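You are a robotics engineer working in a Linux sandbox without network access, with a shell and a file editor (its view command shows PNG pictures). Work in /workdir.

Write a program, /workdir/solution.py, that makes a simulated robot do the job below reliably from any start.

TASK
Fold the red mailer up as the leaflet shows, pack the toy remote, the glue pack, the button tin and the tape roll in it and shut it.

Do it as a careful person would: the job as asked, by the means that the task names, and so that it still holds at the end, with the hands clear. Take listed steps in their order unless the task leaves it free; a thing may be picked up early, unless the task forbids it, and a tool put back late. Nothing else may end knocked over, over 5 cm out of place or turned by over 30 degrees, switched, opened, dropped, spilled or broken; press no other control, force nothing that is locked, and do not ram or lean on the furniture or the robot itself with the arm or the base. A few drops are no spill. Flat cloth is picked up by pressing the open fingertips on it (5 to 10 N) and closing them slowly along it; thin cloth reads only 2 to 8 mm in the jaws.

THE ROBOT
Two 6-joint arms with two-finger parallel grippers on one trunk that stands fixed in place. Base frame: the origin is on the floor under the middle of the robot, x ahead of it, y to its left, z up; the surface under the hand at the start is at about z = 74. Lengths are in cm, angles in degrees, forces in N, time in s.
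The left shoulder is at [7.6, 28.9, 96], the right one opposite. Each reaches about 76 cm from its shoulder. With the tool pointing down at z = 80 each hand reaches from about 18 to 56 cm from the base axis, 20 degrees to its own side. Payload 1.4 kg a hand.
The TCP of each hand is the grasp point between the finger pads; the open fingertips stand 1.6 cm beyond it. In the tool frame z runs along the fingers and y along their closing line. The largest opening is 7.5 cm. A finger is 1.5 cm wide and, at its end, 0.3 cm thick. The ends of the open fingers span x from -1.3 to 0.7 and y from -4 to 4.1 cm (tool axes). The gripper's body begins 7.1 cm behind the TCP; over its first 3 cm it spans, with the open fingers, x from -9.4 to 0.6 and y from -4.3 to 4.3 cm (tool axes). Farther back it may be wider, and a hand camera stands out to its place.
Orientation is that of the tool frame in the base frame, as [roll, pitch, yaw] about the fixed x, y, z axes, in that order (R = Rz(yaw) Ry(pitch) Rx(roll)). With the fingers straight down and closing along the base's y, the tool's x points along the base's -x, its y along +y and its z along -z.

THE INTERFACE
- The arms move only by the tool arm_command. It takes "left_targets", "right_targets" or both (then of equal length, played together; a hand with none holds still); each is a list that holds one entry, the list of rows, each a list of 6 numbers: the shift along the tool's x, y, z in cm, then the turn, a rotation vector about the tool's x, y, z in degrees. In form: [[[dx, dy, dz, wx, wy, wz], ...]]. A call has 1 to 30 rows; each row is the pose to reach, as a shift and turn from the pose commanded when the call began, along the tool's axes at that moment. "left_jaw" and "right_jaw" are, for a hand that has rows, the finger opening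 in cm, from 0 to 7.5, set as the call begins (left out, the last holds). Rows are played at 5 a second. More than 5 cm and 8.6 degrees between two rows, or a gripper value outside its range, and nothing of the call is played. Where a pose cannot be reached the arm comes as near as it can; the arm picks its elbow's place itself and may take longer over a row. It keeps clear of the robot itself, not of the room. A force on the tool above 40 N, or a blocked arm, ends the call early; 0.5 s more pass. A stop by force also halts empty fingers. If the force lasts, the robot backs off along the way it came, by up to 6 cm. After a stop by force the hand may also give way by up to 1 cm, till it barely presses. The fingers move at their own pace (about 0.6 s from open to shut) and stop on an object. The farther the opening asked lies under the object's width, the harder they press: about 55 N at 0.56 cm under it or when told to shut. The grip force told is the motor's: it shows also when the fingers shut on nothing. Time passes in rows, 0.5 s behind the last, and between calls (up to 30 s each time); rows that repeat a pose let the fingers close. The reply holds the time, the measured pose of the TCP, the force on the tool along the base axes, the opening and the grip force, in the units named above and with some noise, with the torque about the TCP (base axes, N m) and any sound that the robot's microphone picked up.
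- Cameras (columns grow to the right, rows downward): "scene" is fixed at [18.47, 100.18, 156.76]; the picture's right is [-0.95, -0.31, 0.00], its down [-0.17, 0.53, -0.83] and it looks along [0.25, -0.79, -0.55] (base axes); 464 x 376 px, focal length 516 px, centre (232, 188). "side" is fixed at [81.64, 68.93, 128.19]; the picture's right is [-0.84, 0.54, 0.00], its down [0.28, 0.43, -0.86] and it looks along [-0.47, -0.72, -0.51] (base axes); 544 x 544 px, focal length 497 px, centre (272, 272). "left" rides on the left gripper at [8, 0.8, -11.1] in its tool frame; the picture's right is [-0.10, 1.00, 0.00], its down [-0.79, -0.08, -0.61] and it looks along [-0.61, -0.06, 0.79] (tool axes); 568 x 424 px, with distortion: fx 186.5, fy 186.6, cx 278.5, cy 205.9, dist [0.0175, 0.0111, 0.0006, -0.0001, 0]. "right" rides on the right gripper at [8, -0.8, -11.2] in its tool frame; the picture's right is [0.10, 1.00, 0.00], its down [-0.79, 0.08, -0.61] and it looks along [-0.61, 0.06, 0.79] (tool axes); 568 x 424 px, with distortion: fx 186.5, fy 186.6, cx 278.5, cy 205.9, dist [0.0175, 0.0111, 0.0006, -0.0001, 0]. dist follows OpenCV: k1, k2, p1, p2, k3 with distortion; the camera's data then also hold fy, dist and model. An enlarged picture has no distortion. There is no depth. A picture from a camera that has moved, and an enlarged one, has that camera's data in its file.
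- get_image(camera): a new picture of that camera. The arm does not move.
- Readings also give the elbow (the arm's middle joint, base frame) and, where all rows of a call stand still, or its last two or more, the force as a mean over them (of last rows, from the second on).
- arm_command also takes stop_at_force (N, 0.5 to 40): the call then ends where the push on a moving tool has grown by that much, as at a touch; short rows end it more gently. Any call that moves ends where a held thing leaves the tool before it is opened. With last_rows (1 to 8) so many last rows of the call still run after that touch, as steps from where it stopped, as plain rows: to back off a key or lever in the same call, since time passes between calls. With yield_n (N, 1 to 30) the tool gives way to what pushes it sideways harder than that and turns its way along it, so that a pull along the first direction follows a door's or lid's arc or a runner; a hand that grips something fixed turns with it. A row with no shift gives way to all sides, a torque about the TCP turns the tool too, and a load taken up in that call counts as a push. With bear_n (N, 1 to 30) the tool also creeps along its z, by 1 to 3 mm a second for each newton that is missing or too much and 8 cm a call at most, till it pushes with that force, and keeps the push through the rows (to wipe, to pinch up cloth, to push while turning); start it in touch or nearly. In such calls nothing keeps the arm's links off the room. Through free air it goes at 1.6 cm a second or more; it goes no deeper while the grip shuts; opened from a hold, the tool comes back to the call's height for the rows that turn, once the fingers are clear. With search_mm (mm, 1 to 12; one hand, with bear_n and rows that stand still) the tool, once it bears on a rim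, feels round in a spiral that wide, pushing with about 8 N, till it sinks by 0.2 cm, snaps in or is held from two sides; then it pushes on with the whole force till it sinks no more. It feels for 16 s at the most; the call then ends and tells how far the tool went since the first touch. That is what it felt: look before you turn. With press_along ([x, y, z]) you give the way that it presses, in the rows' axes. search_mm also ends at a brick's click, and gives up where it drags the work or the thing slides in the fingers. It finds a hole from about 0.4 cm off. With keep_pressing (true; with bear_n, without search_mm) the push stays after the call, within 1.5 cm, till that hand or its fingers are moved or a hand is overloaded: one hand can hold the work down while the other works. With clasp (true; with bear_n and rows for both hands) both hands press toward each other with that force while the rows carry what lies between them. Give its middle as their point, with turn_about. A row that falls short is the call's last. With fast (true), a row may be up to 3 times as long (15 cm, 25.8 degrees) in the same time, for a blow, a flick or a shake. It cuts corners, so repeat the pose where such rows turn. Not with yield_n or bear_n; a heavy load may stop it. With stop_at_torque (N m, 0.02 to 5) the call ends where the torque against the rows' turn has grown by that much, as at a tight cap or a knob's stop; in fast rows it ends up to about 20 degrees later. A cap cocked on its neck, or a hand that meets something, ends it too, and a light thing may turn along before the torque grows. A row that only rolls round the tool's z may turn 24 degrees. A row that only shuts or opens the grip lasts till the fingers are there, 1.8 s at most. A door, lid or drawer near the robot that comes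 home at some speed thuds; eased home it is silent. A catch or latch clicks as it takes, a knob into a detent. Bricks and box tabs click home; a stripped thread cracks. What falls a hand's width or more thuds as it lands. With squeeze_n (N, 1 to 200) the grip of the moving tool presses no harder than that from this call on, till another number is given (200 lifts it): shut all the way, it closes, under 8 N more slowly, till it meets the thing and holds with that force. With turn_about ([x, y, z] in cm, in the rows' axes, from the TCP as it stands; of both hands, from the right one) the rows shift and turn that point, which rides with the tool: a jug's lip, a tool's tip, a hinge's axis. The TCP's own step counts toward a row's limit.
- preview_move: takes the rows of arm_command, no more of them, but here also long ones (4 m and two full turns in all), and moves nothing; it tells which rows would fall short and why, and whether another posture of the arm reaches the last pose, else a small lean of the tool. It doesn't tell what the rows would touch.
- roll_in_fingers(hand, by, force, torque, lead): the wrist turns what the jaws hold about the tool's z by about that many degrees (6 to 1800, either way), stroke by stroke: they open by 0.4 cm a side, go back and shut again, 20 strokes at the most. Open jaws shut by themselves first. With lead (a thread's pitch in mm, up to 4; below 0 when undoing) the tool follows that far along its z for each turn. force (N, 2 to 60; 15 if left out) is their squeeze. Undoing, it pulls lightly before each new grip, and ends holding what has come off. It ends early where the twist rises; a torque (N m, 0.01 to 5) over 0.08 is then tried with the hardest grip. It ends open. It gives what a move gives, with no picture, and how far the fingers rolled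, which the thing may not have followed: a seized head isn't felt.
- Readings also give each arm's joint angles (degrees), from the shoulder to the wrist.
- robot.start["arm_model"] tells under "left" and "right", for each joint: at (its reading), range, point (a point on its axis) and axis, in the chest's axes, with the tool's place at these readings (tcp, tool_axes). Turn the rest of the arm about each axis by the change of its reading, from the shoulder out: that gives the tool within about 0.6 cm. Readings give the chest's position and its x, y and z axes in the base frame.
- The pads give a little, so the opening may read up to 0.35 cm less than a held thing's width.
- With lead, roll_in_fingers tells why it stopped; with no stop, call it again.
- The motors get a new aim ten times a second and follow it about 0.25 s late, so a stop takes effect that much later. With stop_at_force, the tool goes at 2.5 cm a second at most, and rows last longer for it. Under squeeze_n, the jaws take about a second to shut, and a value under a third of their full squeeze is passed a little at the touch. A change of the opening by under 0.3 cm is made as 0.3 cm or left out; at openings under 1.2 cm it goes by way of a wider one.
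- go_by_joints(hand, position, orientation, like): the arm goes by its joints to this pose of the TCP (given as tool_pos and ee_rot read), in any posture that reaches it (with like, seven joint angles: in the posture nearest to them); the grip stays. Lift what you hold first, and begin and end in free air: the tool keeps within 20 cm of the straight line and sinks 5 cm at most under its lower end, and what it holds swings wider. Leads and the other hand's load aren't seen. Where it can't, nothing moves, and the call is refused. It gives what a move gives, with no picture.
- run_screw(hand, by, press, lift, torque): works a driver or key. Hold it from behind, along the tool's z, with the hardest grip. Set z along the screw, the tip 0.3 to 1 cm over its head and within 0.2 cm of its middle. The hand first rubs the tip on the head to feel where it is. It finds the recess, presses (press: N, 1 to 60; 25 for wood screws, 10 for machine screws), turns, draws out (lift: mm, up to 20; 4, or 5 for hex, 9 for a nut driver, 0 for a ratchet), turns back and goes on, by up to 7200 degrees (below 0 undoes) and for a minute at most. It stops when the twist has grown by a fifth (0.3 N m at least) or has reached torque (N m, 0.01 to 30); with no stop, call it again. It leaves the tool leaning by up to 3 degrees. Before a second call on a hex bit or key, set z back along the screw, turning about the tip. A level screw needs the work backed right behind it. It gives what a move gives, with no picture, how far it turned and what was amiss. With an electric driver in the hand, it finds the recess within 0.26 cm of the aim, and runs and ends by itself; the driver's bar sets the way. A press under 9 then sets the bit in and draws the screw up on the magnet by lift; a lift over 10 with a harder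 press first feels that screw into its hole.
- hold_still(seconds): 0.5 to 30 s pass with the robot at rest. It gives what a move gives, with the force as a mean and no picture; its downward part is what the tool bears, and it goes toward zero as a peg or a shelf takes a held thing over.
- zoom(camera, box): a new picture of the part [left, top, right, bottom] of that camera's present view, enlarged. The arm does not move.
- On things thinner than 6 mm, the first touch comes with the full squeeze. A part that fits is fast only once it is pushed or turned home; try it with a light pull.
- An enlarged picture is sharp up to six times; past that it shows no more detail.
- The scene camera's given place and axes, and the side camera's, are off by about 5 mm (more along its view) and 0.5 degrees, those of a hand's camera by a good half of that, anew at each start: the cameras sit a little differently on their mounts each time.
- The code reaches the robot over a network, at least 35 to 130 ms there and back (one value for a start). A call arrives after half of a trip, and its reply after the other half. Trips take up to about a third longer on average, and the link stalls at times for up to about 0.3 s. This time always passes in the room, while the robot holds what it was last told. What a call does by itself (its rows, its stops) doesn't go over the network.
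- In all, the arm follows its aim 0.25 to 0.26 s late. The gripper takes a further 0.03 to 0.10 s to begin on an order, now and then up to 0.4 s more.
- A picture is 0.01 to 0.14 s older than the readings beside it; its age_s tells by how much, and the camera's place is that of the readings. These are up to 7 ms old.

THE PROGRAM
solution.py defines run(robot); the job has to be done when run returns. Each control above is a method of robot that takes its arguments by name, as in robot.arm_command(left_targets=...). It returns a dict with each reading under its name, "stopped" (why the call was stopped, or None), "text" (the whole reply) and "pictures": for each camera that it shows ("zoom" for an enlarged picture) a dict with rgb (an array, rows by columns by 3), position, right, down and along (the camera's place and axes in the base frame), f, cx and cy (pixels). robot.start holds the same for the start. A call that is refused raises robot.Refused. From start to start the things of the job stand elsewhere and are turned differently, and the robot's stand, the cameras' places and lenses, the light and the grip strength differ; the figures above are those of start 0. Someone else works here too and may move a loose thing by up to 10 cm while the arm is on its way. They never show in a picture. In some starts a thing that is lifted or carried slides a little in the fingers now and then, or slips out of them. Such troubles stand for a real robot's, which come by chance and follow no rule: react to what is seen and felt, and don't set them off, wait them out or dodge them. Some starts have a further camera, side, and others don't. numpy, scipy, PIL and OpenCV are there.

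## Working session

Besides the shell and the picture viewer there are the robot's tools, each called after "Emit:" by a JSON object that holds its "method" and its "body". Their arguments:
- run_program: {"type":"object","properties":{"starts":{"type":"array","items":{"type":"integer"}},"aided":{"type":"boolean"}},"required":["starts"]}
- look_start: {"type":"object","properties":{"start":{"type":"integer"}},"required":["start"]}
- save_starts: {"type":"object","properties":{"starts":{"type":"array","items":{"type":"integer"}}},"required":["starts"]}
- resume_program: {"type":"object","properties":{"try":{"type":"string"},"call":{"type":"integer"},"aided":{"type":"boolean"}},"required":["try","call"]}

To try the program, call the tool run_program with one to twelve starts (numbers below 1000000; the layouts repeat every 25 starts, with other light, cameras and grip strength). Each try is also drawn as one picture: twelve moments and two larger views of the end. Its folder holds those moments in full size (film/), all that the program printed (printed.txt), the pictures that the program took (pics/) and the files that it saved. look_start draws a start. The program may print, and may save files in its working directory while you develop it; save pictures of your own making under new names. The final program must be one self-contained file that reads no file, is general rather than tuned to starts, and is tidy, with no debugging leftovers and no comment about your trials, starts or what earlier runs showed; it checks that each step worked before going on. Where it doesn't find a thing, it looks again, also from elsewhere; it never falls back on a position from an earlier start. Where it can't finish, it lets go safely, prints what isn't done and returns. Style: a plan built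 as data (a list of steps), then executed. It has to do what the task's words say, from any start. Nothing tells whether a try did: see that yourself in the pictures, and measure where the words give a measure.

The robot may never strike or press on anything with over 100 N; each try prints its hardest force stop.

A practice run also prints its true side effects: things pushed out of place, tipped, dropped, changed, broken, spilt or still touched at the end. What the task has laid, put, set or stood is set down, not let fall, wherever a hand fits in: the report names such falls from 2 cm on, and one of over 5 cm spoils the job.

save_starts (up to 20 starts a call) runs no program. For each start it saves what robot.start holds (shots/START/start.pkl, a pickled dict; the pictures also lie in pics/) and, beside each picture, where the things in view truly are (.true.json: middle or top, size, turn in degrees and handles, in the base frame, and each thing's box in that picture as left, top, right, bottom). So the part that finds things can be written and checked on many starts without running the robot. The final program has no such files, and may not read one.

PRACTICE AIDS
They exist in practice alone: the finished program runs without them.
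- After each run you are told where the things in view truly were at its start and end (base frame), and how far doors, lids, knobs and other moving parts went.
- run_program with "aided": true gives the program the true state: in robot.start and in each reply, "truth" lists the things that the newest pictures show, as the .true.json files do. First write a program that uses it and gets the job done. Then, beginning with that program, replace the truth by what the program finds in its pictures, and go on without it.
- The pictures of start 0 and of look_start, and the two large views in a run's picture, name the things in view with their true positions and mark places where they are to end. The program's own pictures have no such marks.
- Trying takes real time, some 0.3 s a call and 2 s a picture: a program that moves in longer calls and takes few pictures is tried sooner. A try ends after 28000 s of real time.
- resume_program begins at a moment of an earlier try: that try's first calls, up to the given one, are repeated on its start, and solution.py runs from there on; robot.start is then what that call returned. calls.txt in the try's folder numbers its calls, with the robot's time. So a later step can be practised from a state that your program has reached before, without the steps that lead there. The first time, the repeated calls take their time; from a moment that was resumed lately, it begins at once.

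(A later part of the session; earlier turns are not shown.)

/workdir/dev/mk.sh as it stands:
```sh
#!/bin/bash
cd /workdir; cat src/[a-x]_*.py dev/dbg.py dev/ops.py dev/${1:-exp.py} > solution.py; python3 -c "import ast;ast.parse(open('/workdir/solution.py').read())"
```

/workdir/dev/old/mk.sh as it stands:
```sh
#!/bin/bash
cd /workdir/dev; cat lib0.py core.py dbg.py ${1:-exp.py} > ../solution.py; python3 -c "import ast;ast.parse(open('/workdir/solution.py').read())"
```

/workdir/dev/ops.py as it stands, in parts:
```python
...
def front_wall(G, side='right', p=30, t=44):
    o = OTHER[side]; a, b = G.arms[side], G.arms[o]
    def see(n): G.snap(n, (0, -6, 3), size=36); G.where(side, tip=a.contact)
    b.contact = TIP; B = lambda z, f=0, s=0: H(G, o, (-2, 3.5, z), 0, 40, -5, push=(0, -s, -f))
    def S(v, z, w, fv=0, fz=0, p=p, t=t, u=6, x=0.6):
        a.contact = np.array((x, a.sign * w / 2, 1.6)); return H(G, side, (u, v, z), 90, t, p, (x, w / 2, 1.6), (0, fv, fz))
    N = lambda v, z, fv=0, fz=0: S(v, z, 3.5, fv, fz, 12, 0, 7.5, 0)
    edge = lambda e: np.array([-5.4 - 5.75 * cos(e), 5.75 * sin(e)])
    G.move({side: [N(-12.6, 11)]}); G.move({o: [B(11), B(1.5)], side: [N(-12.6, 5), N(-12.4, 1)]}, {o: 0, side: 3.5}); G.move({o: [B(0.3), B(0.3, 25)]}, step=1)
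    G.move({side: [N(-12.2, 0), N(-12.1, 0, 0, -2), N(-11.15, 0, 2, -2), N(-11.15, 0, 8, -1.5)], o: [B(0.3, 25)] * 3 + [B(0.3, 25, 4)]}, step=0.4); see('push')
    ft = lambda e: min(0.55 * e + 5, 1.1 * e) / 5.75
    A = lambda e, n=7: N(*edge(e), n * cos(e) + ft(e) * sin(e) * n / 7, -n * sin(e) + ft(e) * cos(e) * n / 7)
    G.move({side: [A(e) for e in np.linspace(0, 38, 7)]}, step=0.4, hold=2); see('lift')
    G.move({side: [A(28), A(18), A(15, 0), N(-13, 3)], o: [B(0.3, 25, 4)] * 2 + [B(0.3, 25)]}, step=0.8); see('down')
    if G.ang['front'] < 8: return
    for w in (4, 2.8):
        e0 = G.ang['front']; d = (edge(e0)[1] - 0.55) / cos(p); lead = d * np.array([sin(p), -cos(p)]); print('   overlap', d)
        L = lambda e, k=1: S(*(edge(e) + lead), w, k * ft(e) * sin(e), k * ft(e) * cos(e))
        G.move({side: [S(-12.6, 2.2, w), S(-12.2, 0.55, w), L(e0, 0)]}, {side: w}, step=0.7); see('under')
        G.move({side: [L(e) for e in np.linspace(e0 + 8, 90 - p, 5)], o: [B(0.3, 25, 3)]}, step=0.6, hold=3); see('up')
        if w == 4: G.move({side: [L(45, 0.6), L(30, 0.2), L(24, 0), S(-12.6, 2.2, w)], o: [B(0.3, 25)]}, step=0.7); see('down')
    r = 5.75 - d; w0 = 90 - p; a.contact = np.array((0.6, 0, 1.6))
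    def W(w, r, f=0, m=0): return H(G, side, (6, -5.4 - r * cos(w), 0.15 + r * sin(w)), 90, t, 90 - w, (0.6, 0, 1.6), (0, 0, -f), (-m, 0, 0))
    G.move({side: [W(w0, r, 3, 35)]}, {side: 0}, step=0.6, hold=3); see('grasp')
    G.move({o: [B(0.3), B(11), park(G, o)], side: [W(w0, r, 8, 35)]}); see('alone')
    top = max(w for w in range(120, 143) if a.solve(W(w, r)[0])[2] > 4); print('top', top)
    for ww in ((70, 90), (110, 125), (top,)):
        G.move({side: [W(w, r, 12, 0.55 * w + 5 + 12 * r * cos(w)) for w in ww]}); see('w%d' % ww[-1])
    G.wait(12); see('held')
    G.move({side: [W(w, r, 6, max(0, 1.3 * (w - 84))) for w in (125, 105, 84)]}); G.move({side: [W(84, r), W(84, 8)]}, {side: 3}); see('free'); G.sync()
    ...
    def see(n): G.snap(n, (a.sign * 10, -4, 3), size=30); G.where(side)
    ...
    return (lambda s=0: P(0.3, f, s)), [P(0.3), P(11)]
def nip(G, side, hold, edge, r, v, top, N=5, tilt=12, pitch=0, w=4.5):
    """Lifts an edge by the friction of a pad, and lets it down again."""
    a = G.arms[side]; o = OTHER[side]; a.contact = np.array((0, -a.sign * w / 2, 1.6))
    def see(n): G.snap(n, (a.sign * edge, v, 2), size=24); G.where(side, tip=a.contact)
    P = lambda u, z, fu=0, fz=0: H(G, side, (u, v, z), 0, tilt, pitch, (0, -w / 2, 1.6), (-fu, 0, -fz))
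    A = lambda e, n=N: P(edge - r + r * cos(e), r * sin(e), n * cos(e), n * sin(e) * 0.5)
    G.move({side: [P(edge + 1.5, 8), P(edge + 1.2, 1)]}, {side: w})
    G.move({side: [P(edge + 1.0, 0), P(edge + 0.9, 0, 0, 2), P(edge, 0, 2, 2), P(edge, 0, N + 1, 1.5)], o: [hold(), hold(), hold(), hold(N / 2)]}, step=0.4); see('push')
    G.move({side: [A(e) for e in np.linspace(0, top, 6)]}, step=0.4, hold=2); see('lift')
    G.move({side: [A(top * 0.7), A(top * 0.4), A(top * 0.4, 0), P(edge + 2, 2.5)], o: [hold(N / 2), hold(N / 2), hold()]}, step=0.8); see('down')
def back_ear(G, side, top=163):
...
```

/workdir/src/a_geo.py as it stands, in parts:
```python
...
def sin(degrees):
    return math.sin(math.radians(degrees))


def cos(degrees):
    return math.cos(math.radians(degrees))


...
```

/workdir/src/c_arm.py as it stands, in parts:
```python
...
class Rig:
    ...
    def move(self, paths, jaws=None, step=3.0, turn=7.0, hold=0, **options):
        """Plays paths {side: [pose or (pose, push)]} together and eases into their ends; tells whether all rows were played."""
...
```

View /tmp/m.png

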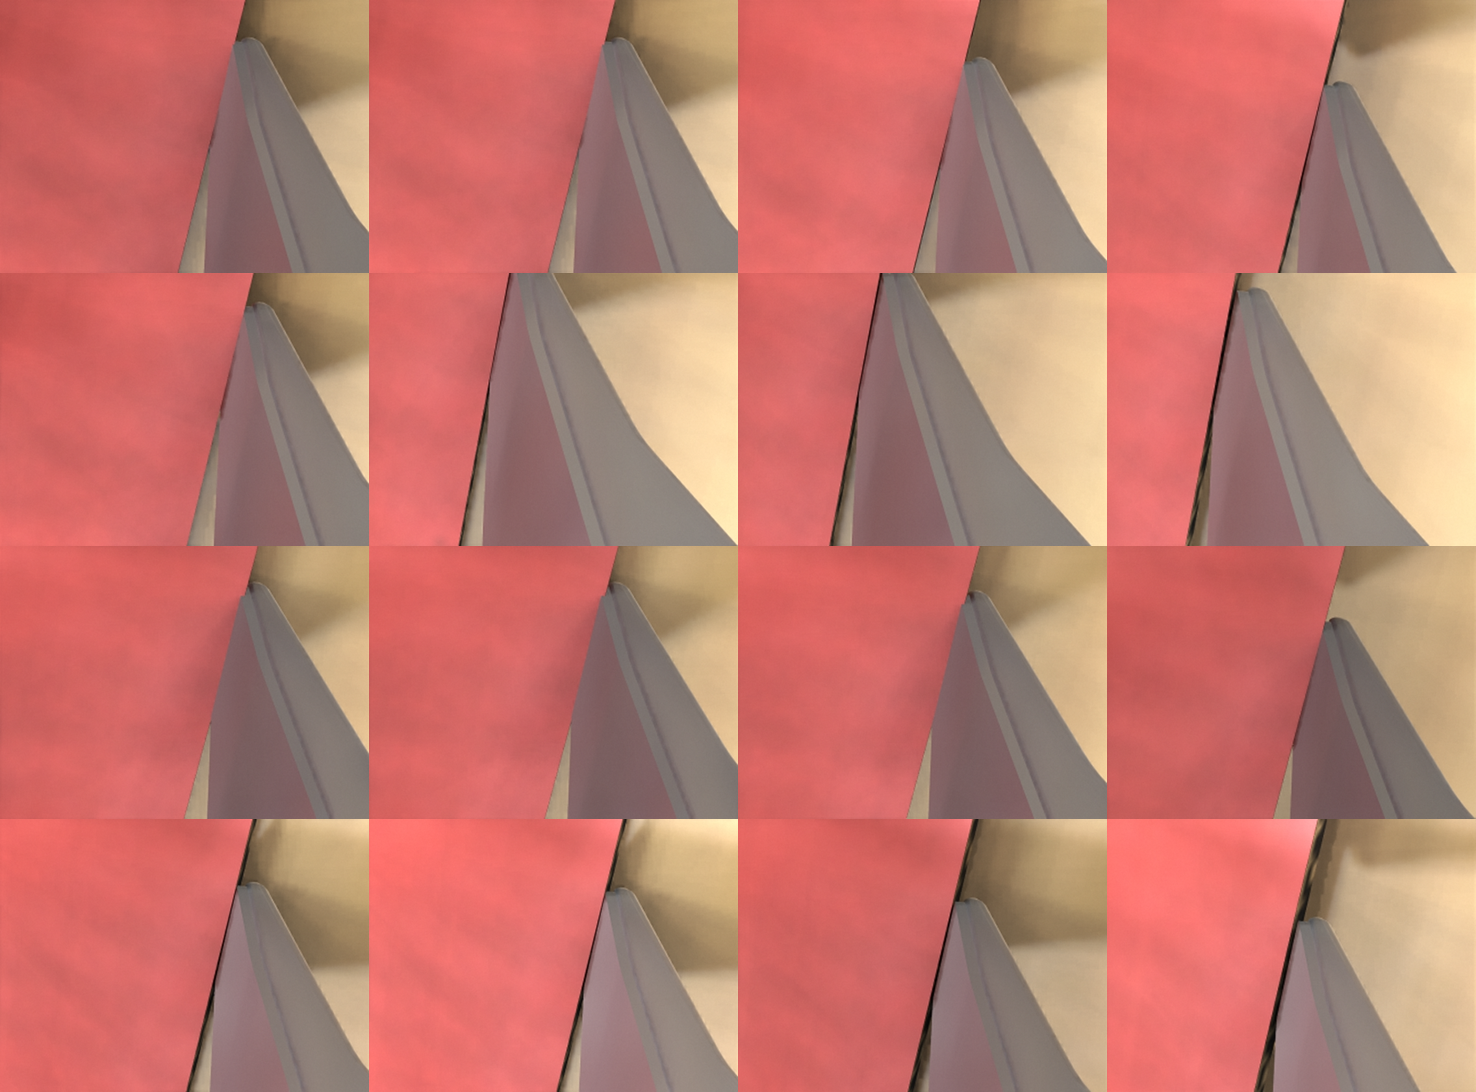

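```bash
cd /workdir; python3 - <<'E'
s=open('dev/ops.py').read()
a=s.index("    G.move({side: [N(-12.2, 0), N(-12.1"); b=s.index("    G.move({side: [A(28), A(18)")
s=s[:a]+'''    G.move({side: [N(-12.0, 0), N(-11.9, 0, 0, -1.5), N(-11.15, 0, 2, -1.5), N(-11.15, 0, 4.5, -1), N(-11.15, 0, 4.5, -0.5), N(-11.15, 0, 4.5)], o: [B(0.3, 25)] * 3 + [B(0.3, 25, 3)]}, step=0.4); see('push')
    ft = lambda e: min(0.55 * e + 5, 1.1 * e) / 5.75
    A = lambda e, n=7: N(*edge(e), n * cos(e) + 0.7 * ft(e) * sin(e) * n / 7, -n * sin(e) + 0.7 * ft(e) * cos(e) * n / 7)
    G.move({side: [A(e, min(7, 4.5 + e / 5)) for e in (0.5, 1, 1.5, 2, 3, 4, 6, 8, 11, 14)], o: [B(0.3, 25, 4)]}); see('lift')
    G.move({side: [A(e) for e in np.linspace(17, 38, 8)]}, hold=2); see('lift')
'''+s[b:]
s=s.replace("S(v, z, 3.5, fv, fz, 12, 0, 7.5, 0)","S(v, z, 3.5, fv, fz, 15, 0, 7.5, 0)")
s=s.replace("""    G.move({side: [P(edge + 1.0, 0), P(edge + 0.9, 0, 0, 2), P(edge, 0, 2, 2), P(edge, 0, N + 1, 1.5)], o: [hold(), hold(), hold(), hold(N / 2)]}, step=0.4); see('push')
    G.move({side: [A(e) for e in np.linspace(0, top, 6)]}, step=0.4, hold=2); see('lift')
""","""    G.move({side: [P(edge + 0.85, 0), P(edge + 0.75, 0, 0, 1.5), P(edge, 0, 2, 1.5), P(edge, 0, N, 1), P(edge, 0, N, 0.5), P(edge, 0, N)], o: [hold(), hold(), hold(), hold(N / 2)]}, step=0.4); see('push')
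    G.move({side: [A(e) for e in (0.6, 1.2, 1.8, 2.4, 3.5, 5, 7, 10, *np.arange(14, top + 1, 4))]}, hold=2); see('lift')
""").replace("top, N=5, tilt=12","top, N=4.5, tilt=15")
open('dev/ops.py','w').write(s)
E
bash dev/mk.sh; python3 dev/dry.py 9 | grep -E "IK|ARMS|Error"
```

```text
  ARMS call 59 gap 1.7 row 27 links
  ARMS call 60 gap 1.7 row 0 links
  ARMS call 62 gap 1.8 row 0 links
  ARMS call 72 gap 1.4 row 24 links
  ARMS call 73 gap 1.5 row 0 links
  ARMS call 75 gap 1.5 row 0 links
```

Emit:
{"method": "resume_program", "body": {"try": "025_start9", "call": 14, "aided": true}}

```text
start 9: the program ran to its end; ended at 48 s after 12 calls; force stops 0; side effects: mailer is still touched; picture: runs/045_start9/film.png
truly, at the start (base frame, cm): red mailer middle [42.2, 4.6, 74.1], turned -92.0 degrees; toy remote middle [46.3, 36.3, 75.7], turned -5.0 degrees; red mailer inside top [42.6, 4.6, 74.3], turned -92.0 degrees; glue pack middle [49.2, -38.2, 75.8], turned -130.0 degrees; button tin middle [39.8, -32.4, 75.8], turned -122.0 degrees; tape roll middle [33.4, 37.8, 75.7], turned 83.0 degrees; red mailer right front ear middle [33.6, -8.0, 74.1], turned to -0.0 degrees (shut 90.0, open 0.0); red mailer right wall top middle [41.7, -12.4, 74.1], turned to 0.0 degrees (shut 90.0, open 0.0); red mailer right outer wall middle [41.8, -9.2, 74.1], turned to -0.0 degrees (shut 90.0, open 0.0); red mailer right inner wall middle [41.5, -15.6, 74.1], turned to 0.0 degrees (shut 90.0, open 0.0); red mailer left front ear middle [34.5, 17.7, 74.1], turned to -0.0 degrees (shut 90.0, open 0.0); red mailer front wall middle [34.0, 4.9, 74.1], turned to -0.0 degrees (shut 90.0, open 0.0); red mailer right back ear middle [50.0, -8.6,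 74.1], turned to 0.0 degrees (shut 90.0, open 0.0); red mailer left outer wall middle [42.7, 18.3, 74.1], turned to -0.0 degrees (shut 90.0, open 0.0); red mailer left wall top middle [42.8, 21.6, 74.1], turned to 0.0 degrees (shut 90.0, open 0.0); red mailer left inner wall middle [42.9, 24.7, 74.1], turned to 0.0 degrees (shut 90.0, open 0.0)
truly, at the end (base frame, cm): red mailer middle [39.1, 2.5, 74.1], turned -90.0 degrees; toy remote middle [46.3, 36.3, 75.7], turned -5.0 degrees; red mailer inside top [39.5, 2.5, 74.3], turned -90.0 degrees; glue pack middle [49.2, -38.2, 75.8], turned -130.0 degrees; button tin middle [39.8, -32.4, 75.8], turned -122.0 degrees; tape roll middle [33.4, 37.8, 75.7], turned 83.0 degrees; red mailer back wall middle [47.4, 2.5, 74.1], turned to -0.0 degrees (shut 90.0, open 0.0); red mailer front wall middle [30.8, 2.4, 74.2], turned to 0.3 degrees (shut 90.0, open 0.0); red mailer right back ear middle [47.3, -10.4, 74.2], turned to 0.0 degrees (shut 90.0, open 0.0); red mailer right outer wall middle [39.1, -11.3, 74.2], turned to 0.6 degrees (shut 90.0, open 0.0); red mailer lid middle [55.5, 2.5, 74.2], turned to 0.1 degrees (shut 90.0, open 0.0); red mailer left back ear middle [47.2, 15.3, 74.2], turned to 0.0 degrees (shut 90.0, open 0.0); red mailer left outer wall middle [39.1, 16.2, 74.2], turned to 0.2 degrees (shut 90.0, open 0.0); red mailer right inner wall middle [39.1, -17.7, 74.2], turned to -0.0 degrees (shut 90.0, open 0.0); red mailer right wall top middle [39.1, -14.5, 74.2], turned to -0.1 degrees (shut 90.0, open 0.0); red mailer right front ear middle [31.0, -10.4, 74.2], turned to 0.0 degrees (shut 90.0, open 0.0)
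truly, parts that move: red mailer right front ear turns from 90 (shut) to 0 (open) degrees: -0 at the start, -0 to -0 on the way, 0 at the end; red mailer right wall top turns from 90 (shut) to 0 (open) degrees: 0 at the start, -0.1 to 0 on the way, -0.1 at the end; red mailer right outer wall turns from 90 (shut) to 0 (open) degrees: -0 at the start, -0 to 0.6 on the way, 0.6 at the end; red mailer right inner wall turns from 90 (shut) to 0 (open) degrees: 0 at the start, 0 to 0 on the way, -0 at the end; red mailer left front ear turns from 90 (shut) to 0 (open) degrees: -0 at the start, -0 to -0 on the way, 0 at the end; red mailer front wall turns from 90 (shut) to 0 (open) degrees: -0 at the start, -0 to 9.9 on the way, 0.3 at the end; red mailer right back ear turns from 90 (shut) to 0 (open) degrees: 0 at the start, 0 to 0 on the way, 0 at the end; red mailer left outer wall turns from 90 (shut) to 0 (open) degrees: -0 at the start, -0 to 0.2 on the way, 0.2 at the end
  [19 push]  (39.0, 2.5, 74.1, -90.0, 0)
   r tip [  7.42 -11.32  -0.16] goal [  7.5  -11.15  -0.  ] P [0.1 4.5 1.8] w 3.56 lag [-1.3  0.2 -1.9 -4.2  5.5 -2. ] F [ 3.2 -8.3  0. ]
  [21 lift] front=10 (39.0, 2.5, 74.2, -90.0, 0)
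   r tip [  7.39 -11.22   0.85] goal [  7.5  -10.98   1.39] P [0.2 7.1 2.9] w 3.56 lag [-2.  -2.8 -2.5 -4.3  8.  -2.9] F [-1.1 -7.9 -6.5]
  [23 lift] RO=1 (39.1, 2.5, 74.1, -90.0, 0)
   r tip [ 6.19 -5.73  4.95] goal [ 7.5  -9.93  3.54] P [-0.4  0.7 -0.1] w 3.49 lag [-0.2 -1.2 -0.5 -0.2  0.7 -0.5] F [-1.1  0.3 -1.9]
  [25 down] RO=1 (39.1, 2.5, 74.1, -90.0, 0)
   r tip [  7.61 -12.86   3.05] goal [  7.5 -13.    3. ] P [-0.4 -0.2  0.3] w 3.49 lag [ 0.5 -1.4  0.8  0.5  0.5  0.8] F [-3.9  3.1 -2.8]
```

```bash
cd /workdir; d=$(ls -d runs/* | tail -1); cut -c1-130 $d/printed.txt | head -52
```

```text
  [19 push]  (39.0, 2.5, 74.1, -90.0, 0)
   r tip [  7.42 -11.32  -0.16] goal [  7.5  -11.15  -0.  ] P [0.1 4.5 1.8] w 3.56 lag [-1.3  0.2 -1.9 -4.2  5.5 -2. ] F [ 3.2 -8.
  [21 lift] front=10 (39.0, 2.5, 74.2, -90.0, 0)
   r tip [  7.39 -11.22   0.85] goal [  7.5  -10.98   1.39] P [0.2 7.1 2.9] w 3.56 lag [-2.  -2.8 -2.5 -4.3  8.  -2.9] F [-1.1 -7.
  [23 lift] RO=1 (39.1, 2.5, 74.1, -90.0, 0)
   r tip [ 6.19 -5.73  4.95] goal [ 7.5  -9.93  3.54] P [-0.4  0.7 -0.1] w 3.49 lag [-0.2 -1.2 -0.5 -0.2  0.7 -0.5] F [-1.1  0.3 -
  [25 down] RO=1 (39.1, 2.5, 74.1, -90.0, 0)
   r tip [  7.61 -12.86   3.05] goal [  7.5 -13.    3. ] P [-0.4 -0.2  0.3] w 3.49 lag [ 0.5 -1.4  0.8  0.5  0.5  0.8] F [-3.9  3.
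```

```bash
cd /workdir; ls; ls dev src; wc -l src/* dev/*.py; cat dev/mk.sh; cat src/a_geo.py src/b_box.py
```

```text
dev
pics
runs
shots
solution.py
src
start0
tools
dev:
base.py
calfit.py
calmodel.py
dbg.py
dry.py
exp.py
fric.py
lib0.py
mk.sh
model.py
old
ops.py
plan.py
q.py
rect.py
state_front32.pkl
t1.py
top.py

src:
a_geo.py
b_box.py
c_arm.py
  100 src/a_geo.py
   48 src/b_box.py
  220 src/c_arm.py
    8 dev/base.py
   69 dev/calfit.py
   24 dev/calmodel.py
   74 dev/dbg.py
   41 dev/dry.py
    9 dev/exp.py
   15 dev/fric.py
   54 dev/lib0.py
   62 dev/model.py
   93 dev/ops.py
    4 dev/plan.py
   15 dev/q.py
   30 dev/rect.py
   15 dev/t1.py
   11 dev/top.py
  892 total
#!/bin/bash
cd /workdir; cat src/[a-x]_*.py dev/dbg.py dev/ops.py dev/${1:-exp.py} > solution.py; python3 -c "import ast;ast.parse(open('/workdir/solution.py').read())"
import cmath
import math
import re

import cv2
import numpy as np
from scipy.optimize import least_squares
from scipy.spatial.transform import Rotation

TABLE = 74.0
SIDES = ('left', 'right')
X, Y, Z = np.eye(3)


# ---------------------------------------------------------------- geometry

def unit(v):
    v = np.asarray(v, float)
    return v / math.sqrt(v @ v)


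def sin(degrees):
    return math.sin(math.radians(degrees))


def cos(degrees):
    return math.cos(math.radians(degrees))


def wrap(degrees, period=360):
    return (degrees + period / 2) % period - period / 2


def rot(axis, degrees):
    return cv2.Rodrigues(unit(axis) * math.radians(degrees))[0]


def rotvec(R):
    return np.degrees(Rotation.from_matrix(R).as_rotvec())


def pose(p, R=None):
    T = np.eye(4)
    T[:3, 3] = p
    if R is not None:
        T[:3, :3] = R
    return T


def about(point, axis, degrees):
    """The turn about a line."""
    R = rot(axis, degrees)
    return pose(point - R @ point, R)


def nudge(x):
    """The pose of a shift and a rotation vector in degrees."""
    return pose(x[:3], cv2.Rodrigues(np.radians(np.asarray(x[3:6], float)))[0])


def inv(T):
    return pose(-T[:3, :3].T @ T[:3, 3], T[:3, :3].T)


def at(T, p):
    return np.asarray(p, float) @ T[:3, :3].T + T[:3, 3]


def aim(z, x):
    """The orientation with this z axis and its x axis nearest to x."""
    z = unit(z)
    x = unit(np.asarray(x, float) - z * np.dot(z, x))
    return np.column_stack([x, np.cross(z, x), z])


def blend(A, B, s):
    turn = np.radians(rotvec(A[:3, :3].T @ B[:3, :3]))
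    return pose(A[:3, 3] + s * (B[:3, 3] - A[:3, 3]), A[:3, :3] @ cv2.Rodrigues(s * turn)[0])


def gap(A, B):
    """Distance and angle between two poses."""
    cosine = (np.trace(A[:3, :3].T @ B[:3, :3]) - 1) / 2
    return np.linalg.norm(A[:3, 3] - B[:3, 3]), math.degrees(math.acos(min(1, max(-1, cosine))))


def squared(columns):
    """The rotation matrix nearest to three rounded axes."""
    u, _, v = np.linalg.svd(np.column_stack(columns))
    return u @ v


def on_table(x, y, yaw):
    return pose([x, y, TABLE], rot(Z, yaw))


def heading(T):
    return math.degrees(math.atan2(T[1, 0], T[0, 0]))


# ---------------------------------------------------------------- the mailer
# Mailer frame: the origin lies under the middle of the floor, x points to the right side wall, y to the lid.

CARD = 0.3
# name: (parent, a point of the crease, the crease's axis, outline of the right half or of the right-hand flap)
MIDDLE_PANELS = {
    'floor': (None, None, None, [(10.8, -5.4), (10.8, 5.4)]),
    'front': ('floor', (0, -5.4), -X, [(0, -10.1), (0.55, -10.25), (0.92, -10.6), (1.06, -11.15), (10.5, -11.15), (10.5, -5.4)]),
    'back': ('floor', (0, 5.4), X, [(10.5, 5.4), (10.5, 11.2)]),
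    'lid': ('back', (0, 11.2), X, [(9.68, 11.2), (9.68, 21.67)]),
    'tuck': ('lid', (0, 21.67), X, [(9.2, 21.67), (9.2, 24.7), (8.95, 25.7), (8.2, 26.48), (7.2, 26.75)]),
}
FLAPS = {
    'front ear': ('front', (10.5, 0), -Y, [(10.5, -5.55), (10.5, -11), (12.9, -10.8), (15.35, -9.4), (15.35, -5.95), (15.05, -5.55)]),
    'back ear': ('back', (10.5, 0), -Y, [(10.5, 11), (10.5, 5.55), (15.05, 5.55), (15.35, 5.95), (15.35, 9.4), (12.9, 10.8)]),
    'outer': ('floor', (10.8, 0), -Y, [(10.8, 5.5), (10.8, -5.5), (16.63, -5.5), (16.63, 5.5)]),
    'top': ('outer', (16.63, 0), -Y, [(16.63, 5.13), (16.63, -5.13), (17.3, -5.1), (17.3, 5.1)]),
    'inner': ('top', (17.3, 0), -Y, [(17.3, 5.1), (17.3, -5.1), (22.7, -4.8), (22.7, 4.8)]),
    'wing': ('lid', (9.65, 0), -Y, [(9.68, 20.85), (9.68, 11.35), (10.6, 11.5), (11.6, 12.1), (12.6, 13.05), (13.6, 14.35),
                                   (14.5, 15.8), (14.5, 19.2)]),
}


def build_panels():
    """All panels as name: (parent, crease point, crease axis, anticlockwise outline), parents first."""
    panels = {}
    for name, (parent, point, axis, half) in MIDDLE_PANELS.items():
        outline = half + [(-u, v) for u, v in half[::-1] if u]
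        panels[name] = (parent, point and np.array([*point, CARD / 2]), axis, np.array(outline, float))
    for side, s in (('left', -1), ('right', 1)):
        for name, (parent, point, axis, outline) in FLAPS.items():
            parent = parent if parent in MIDDLE_PANELS else f'{side} {parent}'
            panels[f'{side} {name}'] = (parent, np.array([s * point[0], 0, CARD / 2]), s * axis, np.array(outline)[::s] * (s, 1))
    return panels


PANELS = build_panels()


def panel_poses(place, angles):
    """For each panel the pose that carries it from the flat blank to where it is folded to."""
    poses = {}
    for name, (parent, point, axis, _) in PANELS.items():
        angle = angles.get(name, 0)
        poses[name] = place if parent is None else poses[parent] @ about(point, axis, angle) if angle else poses[parent]
    return poses
```

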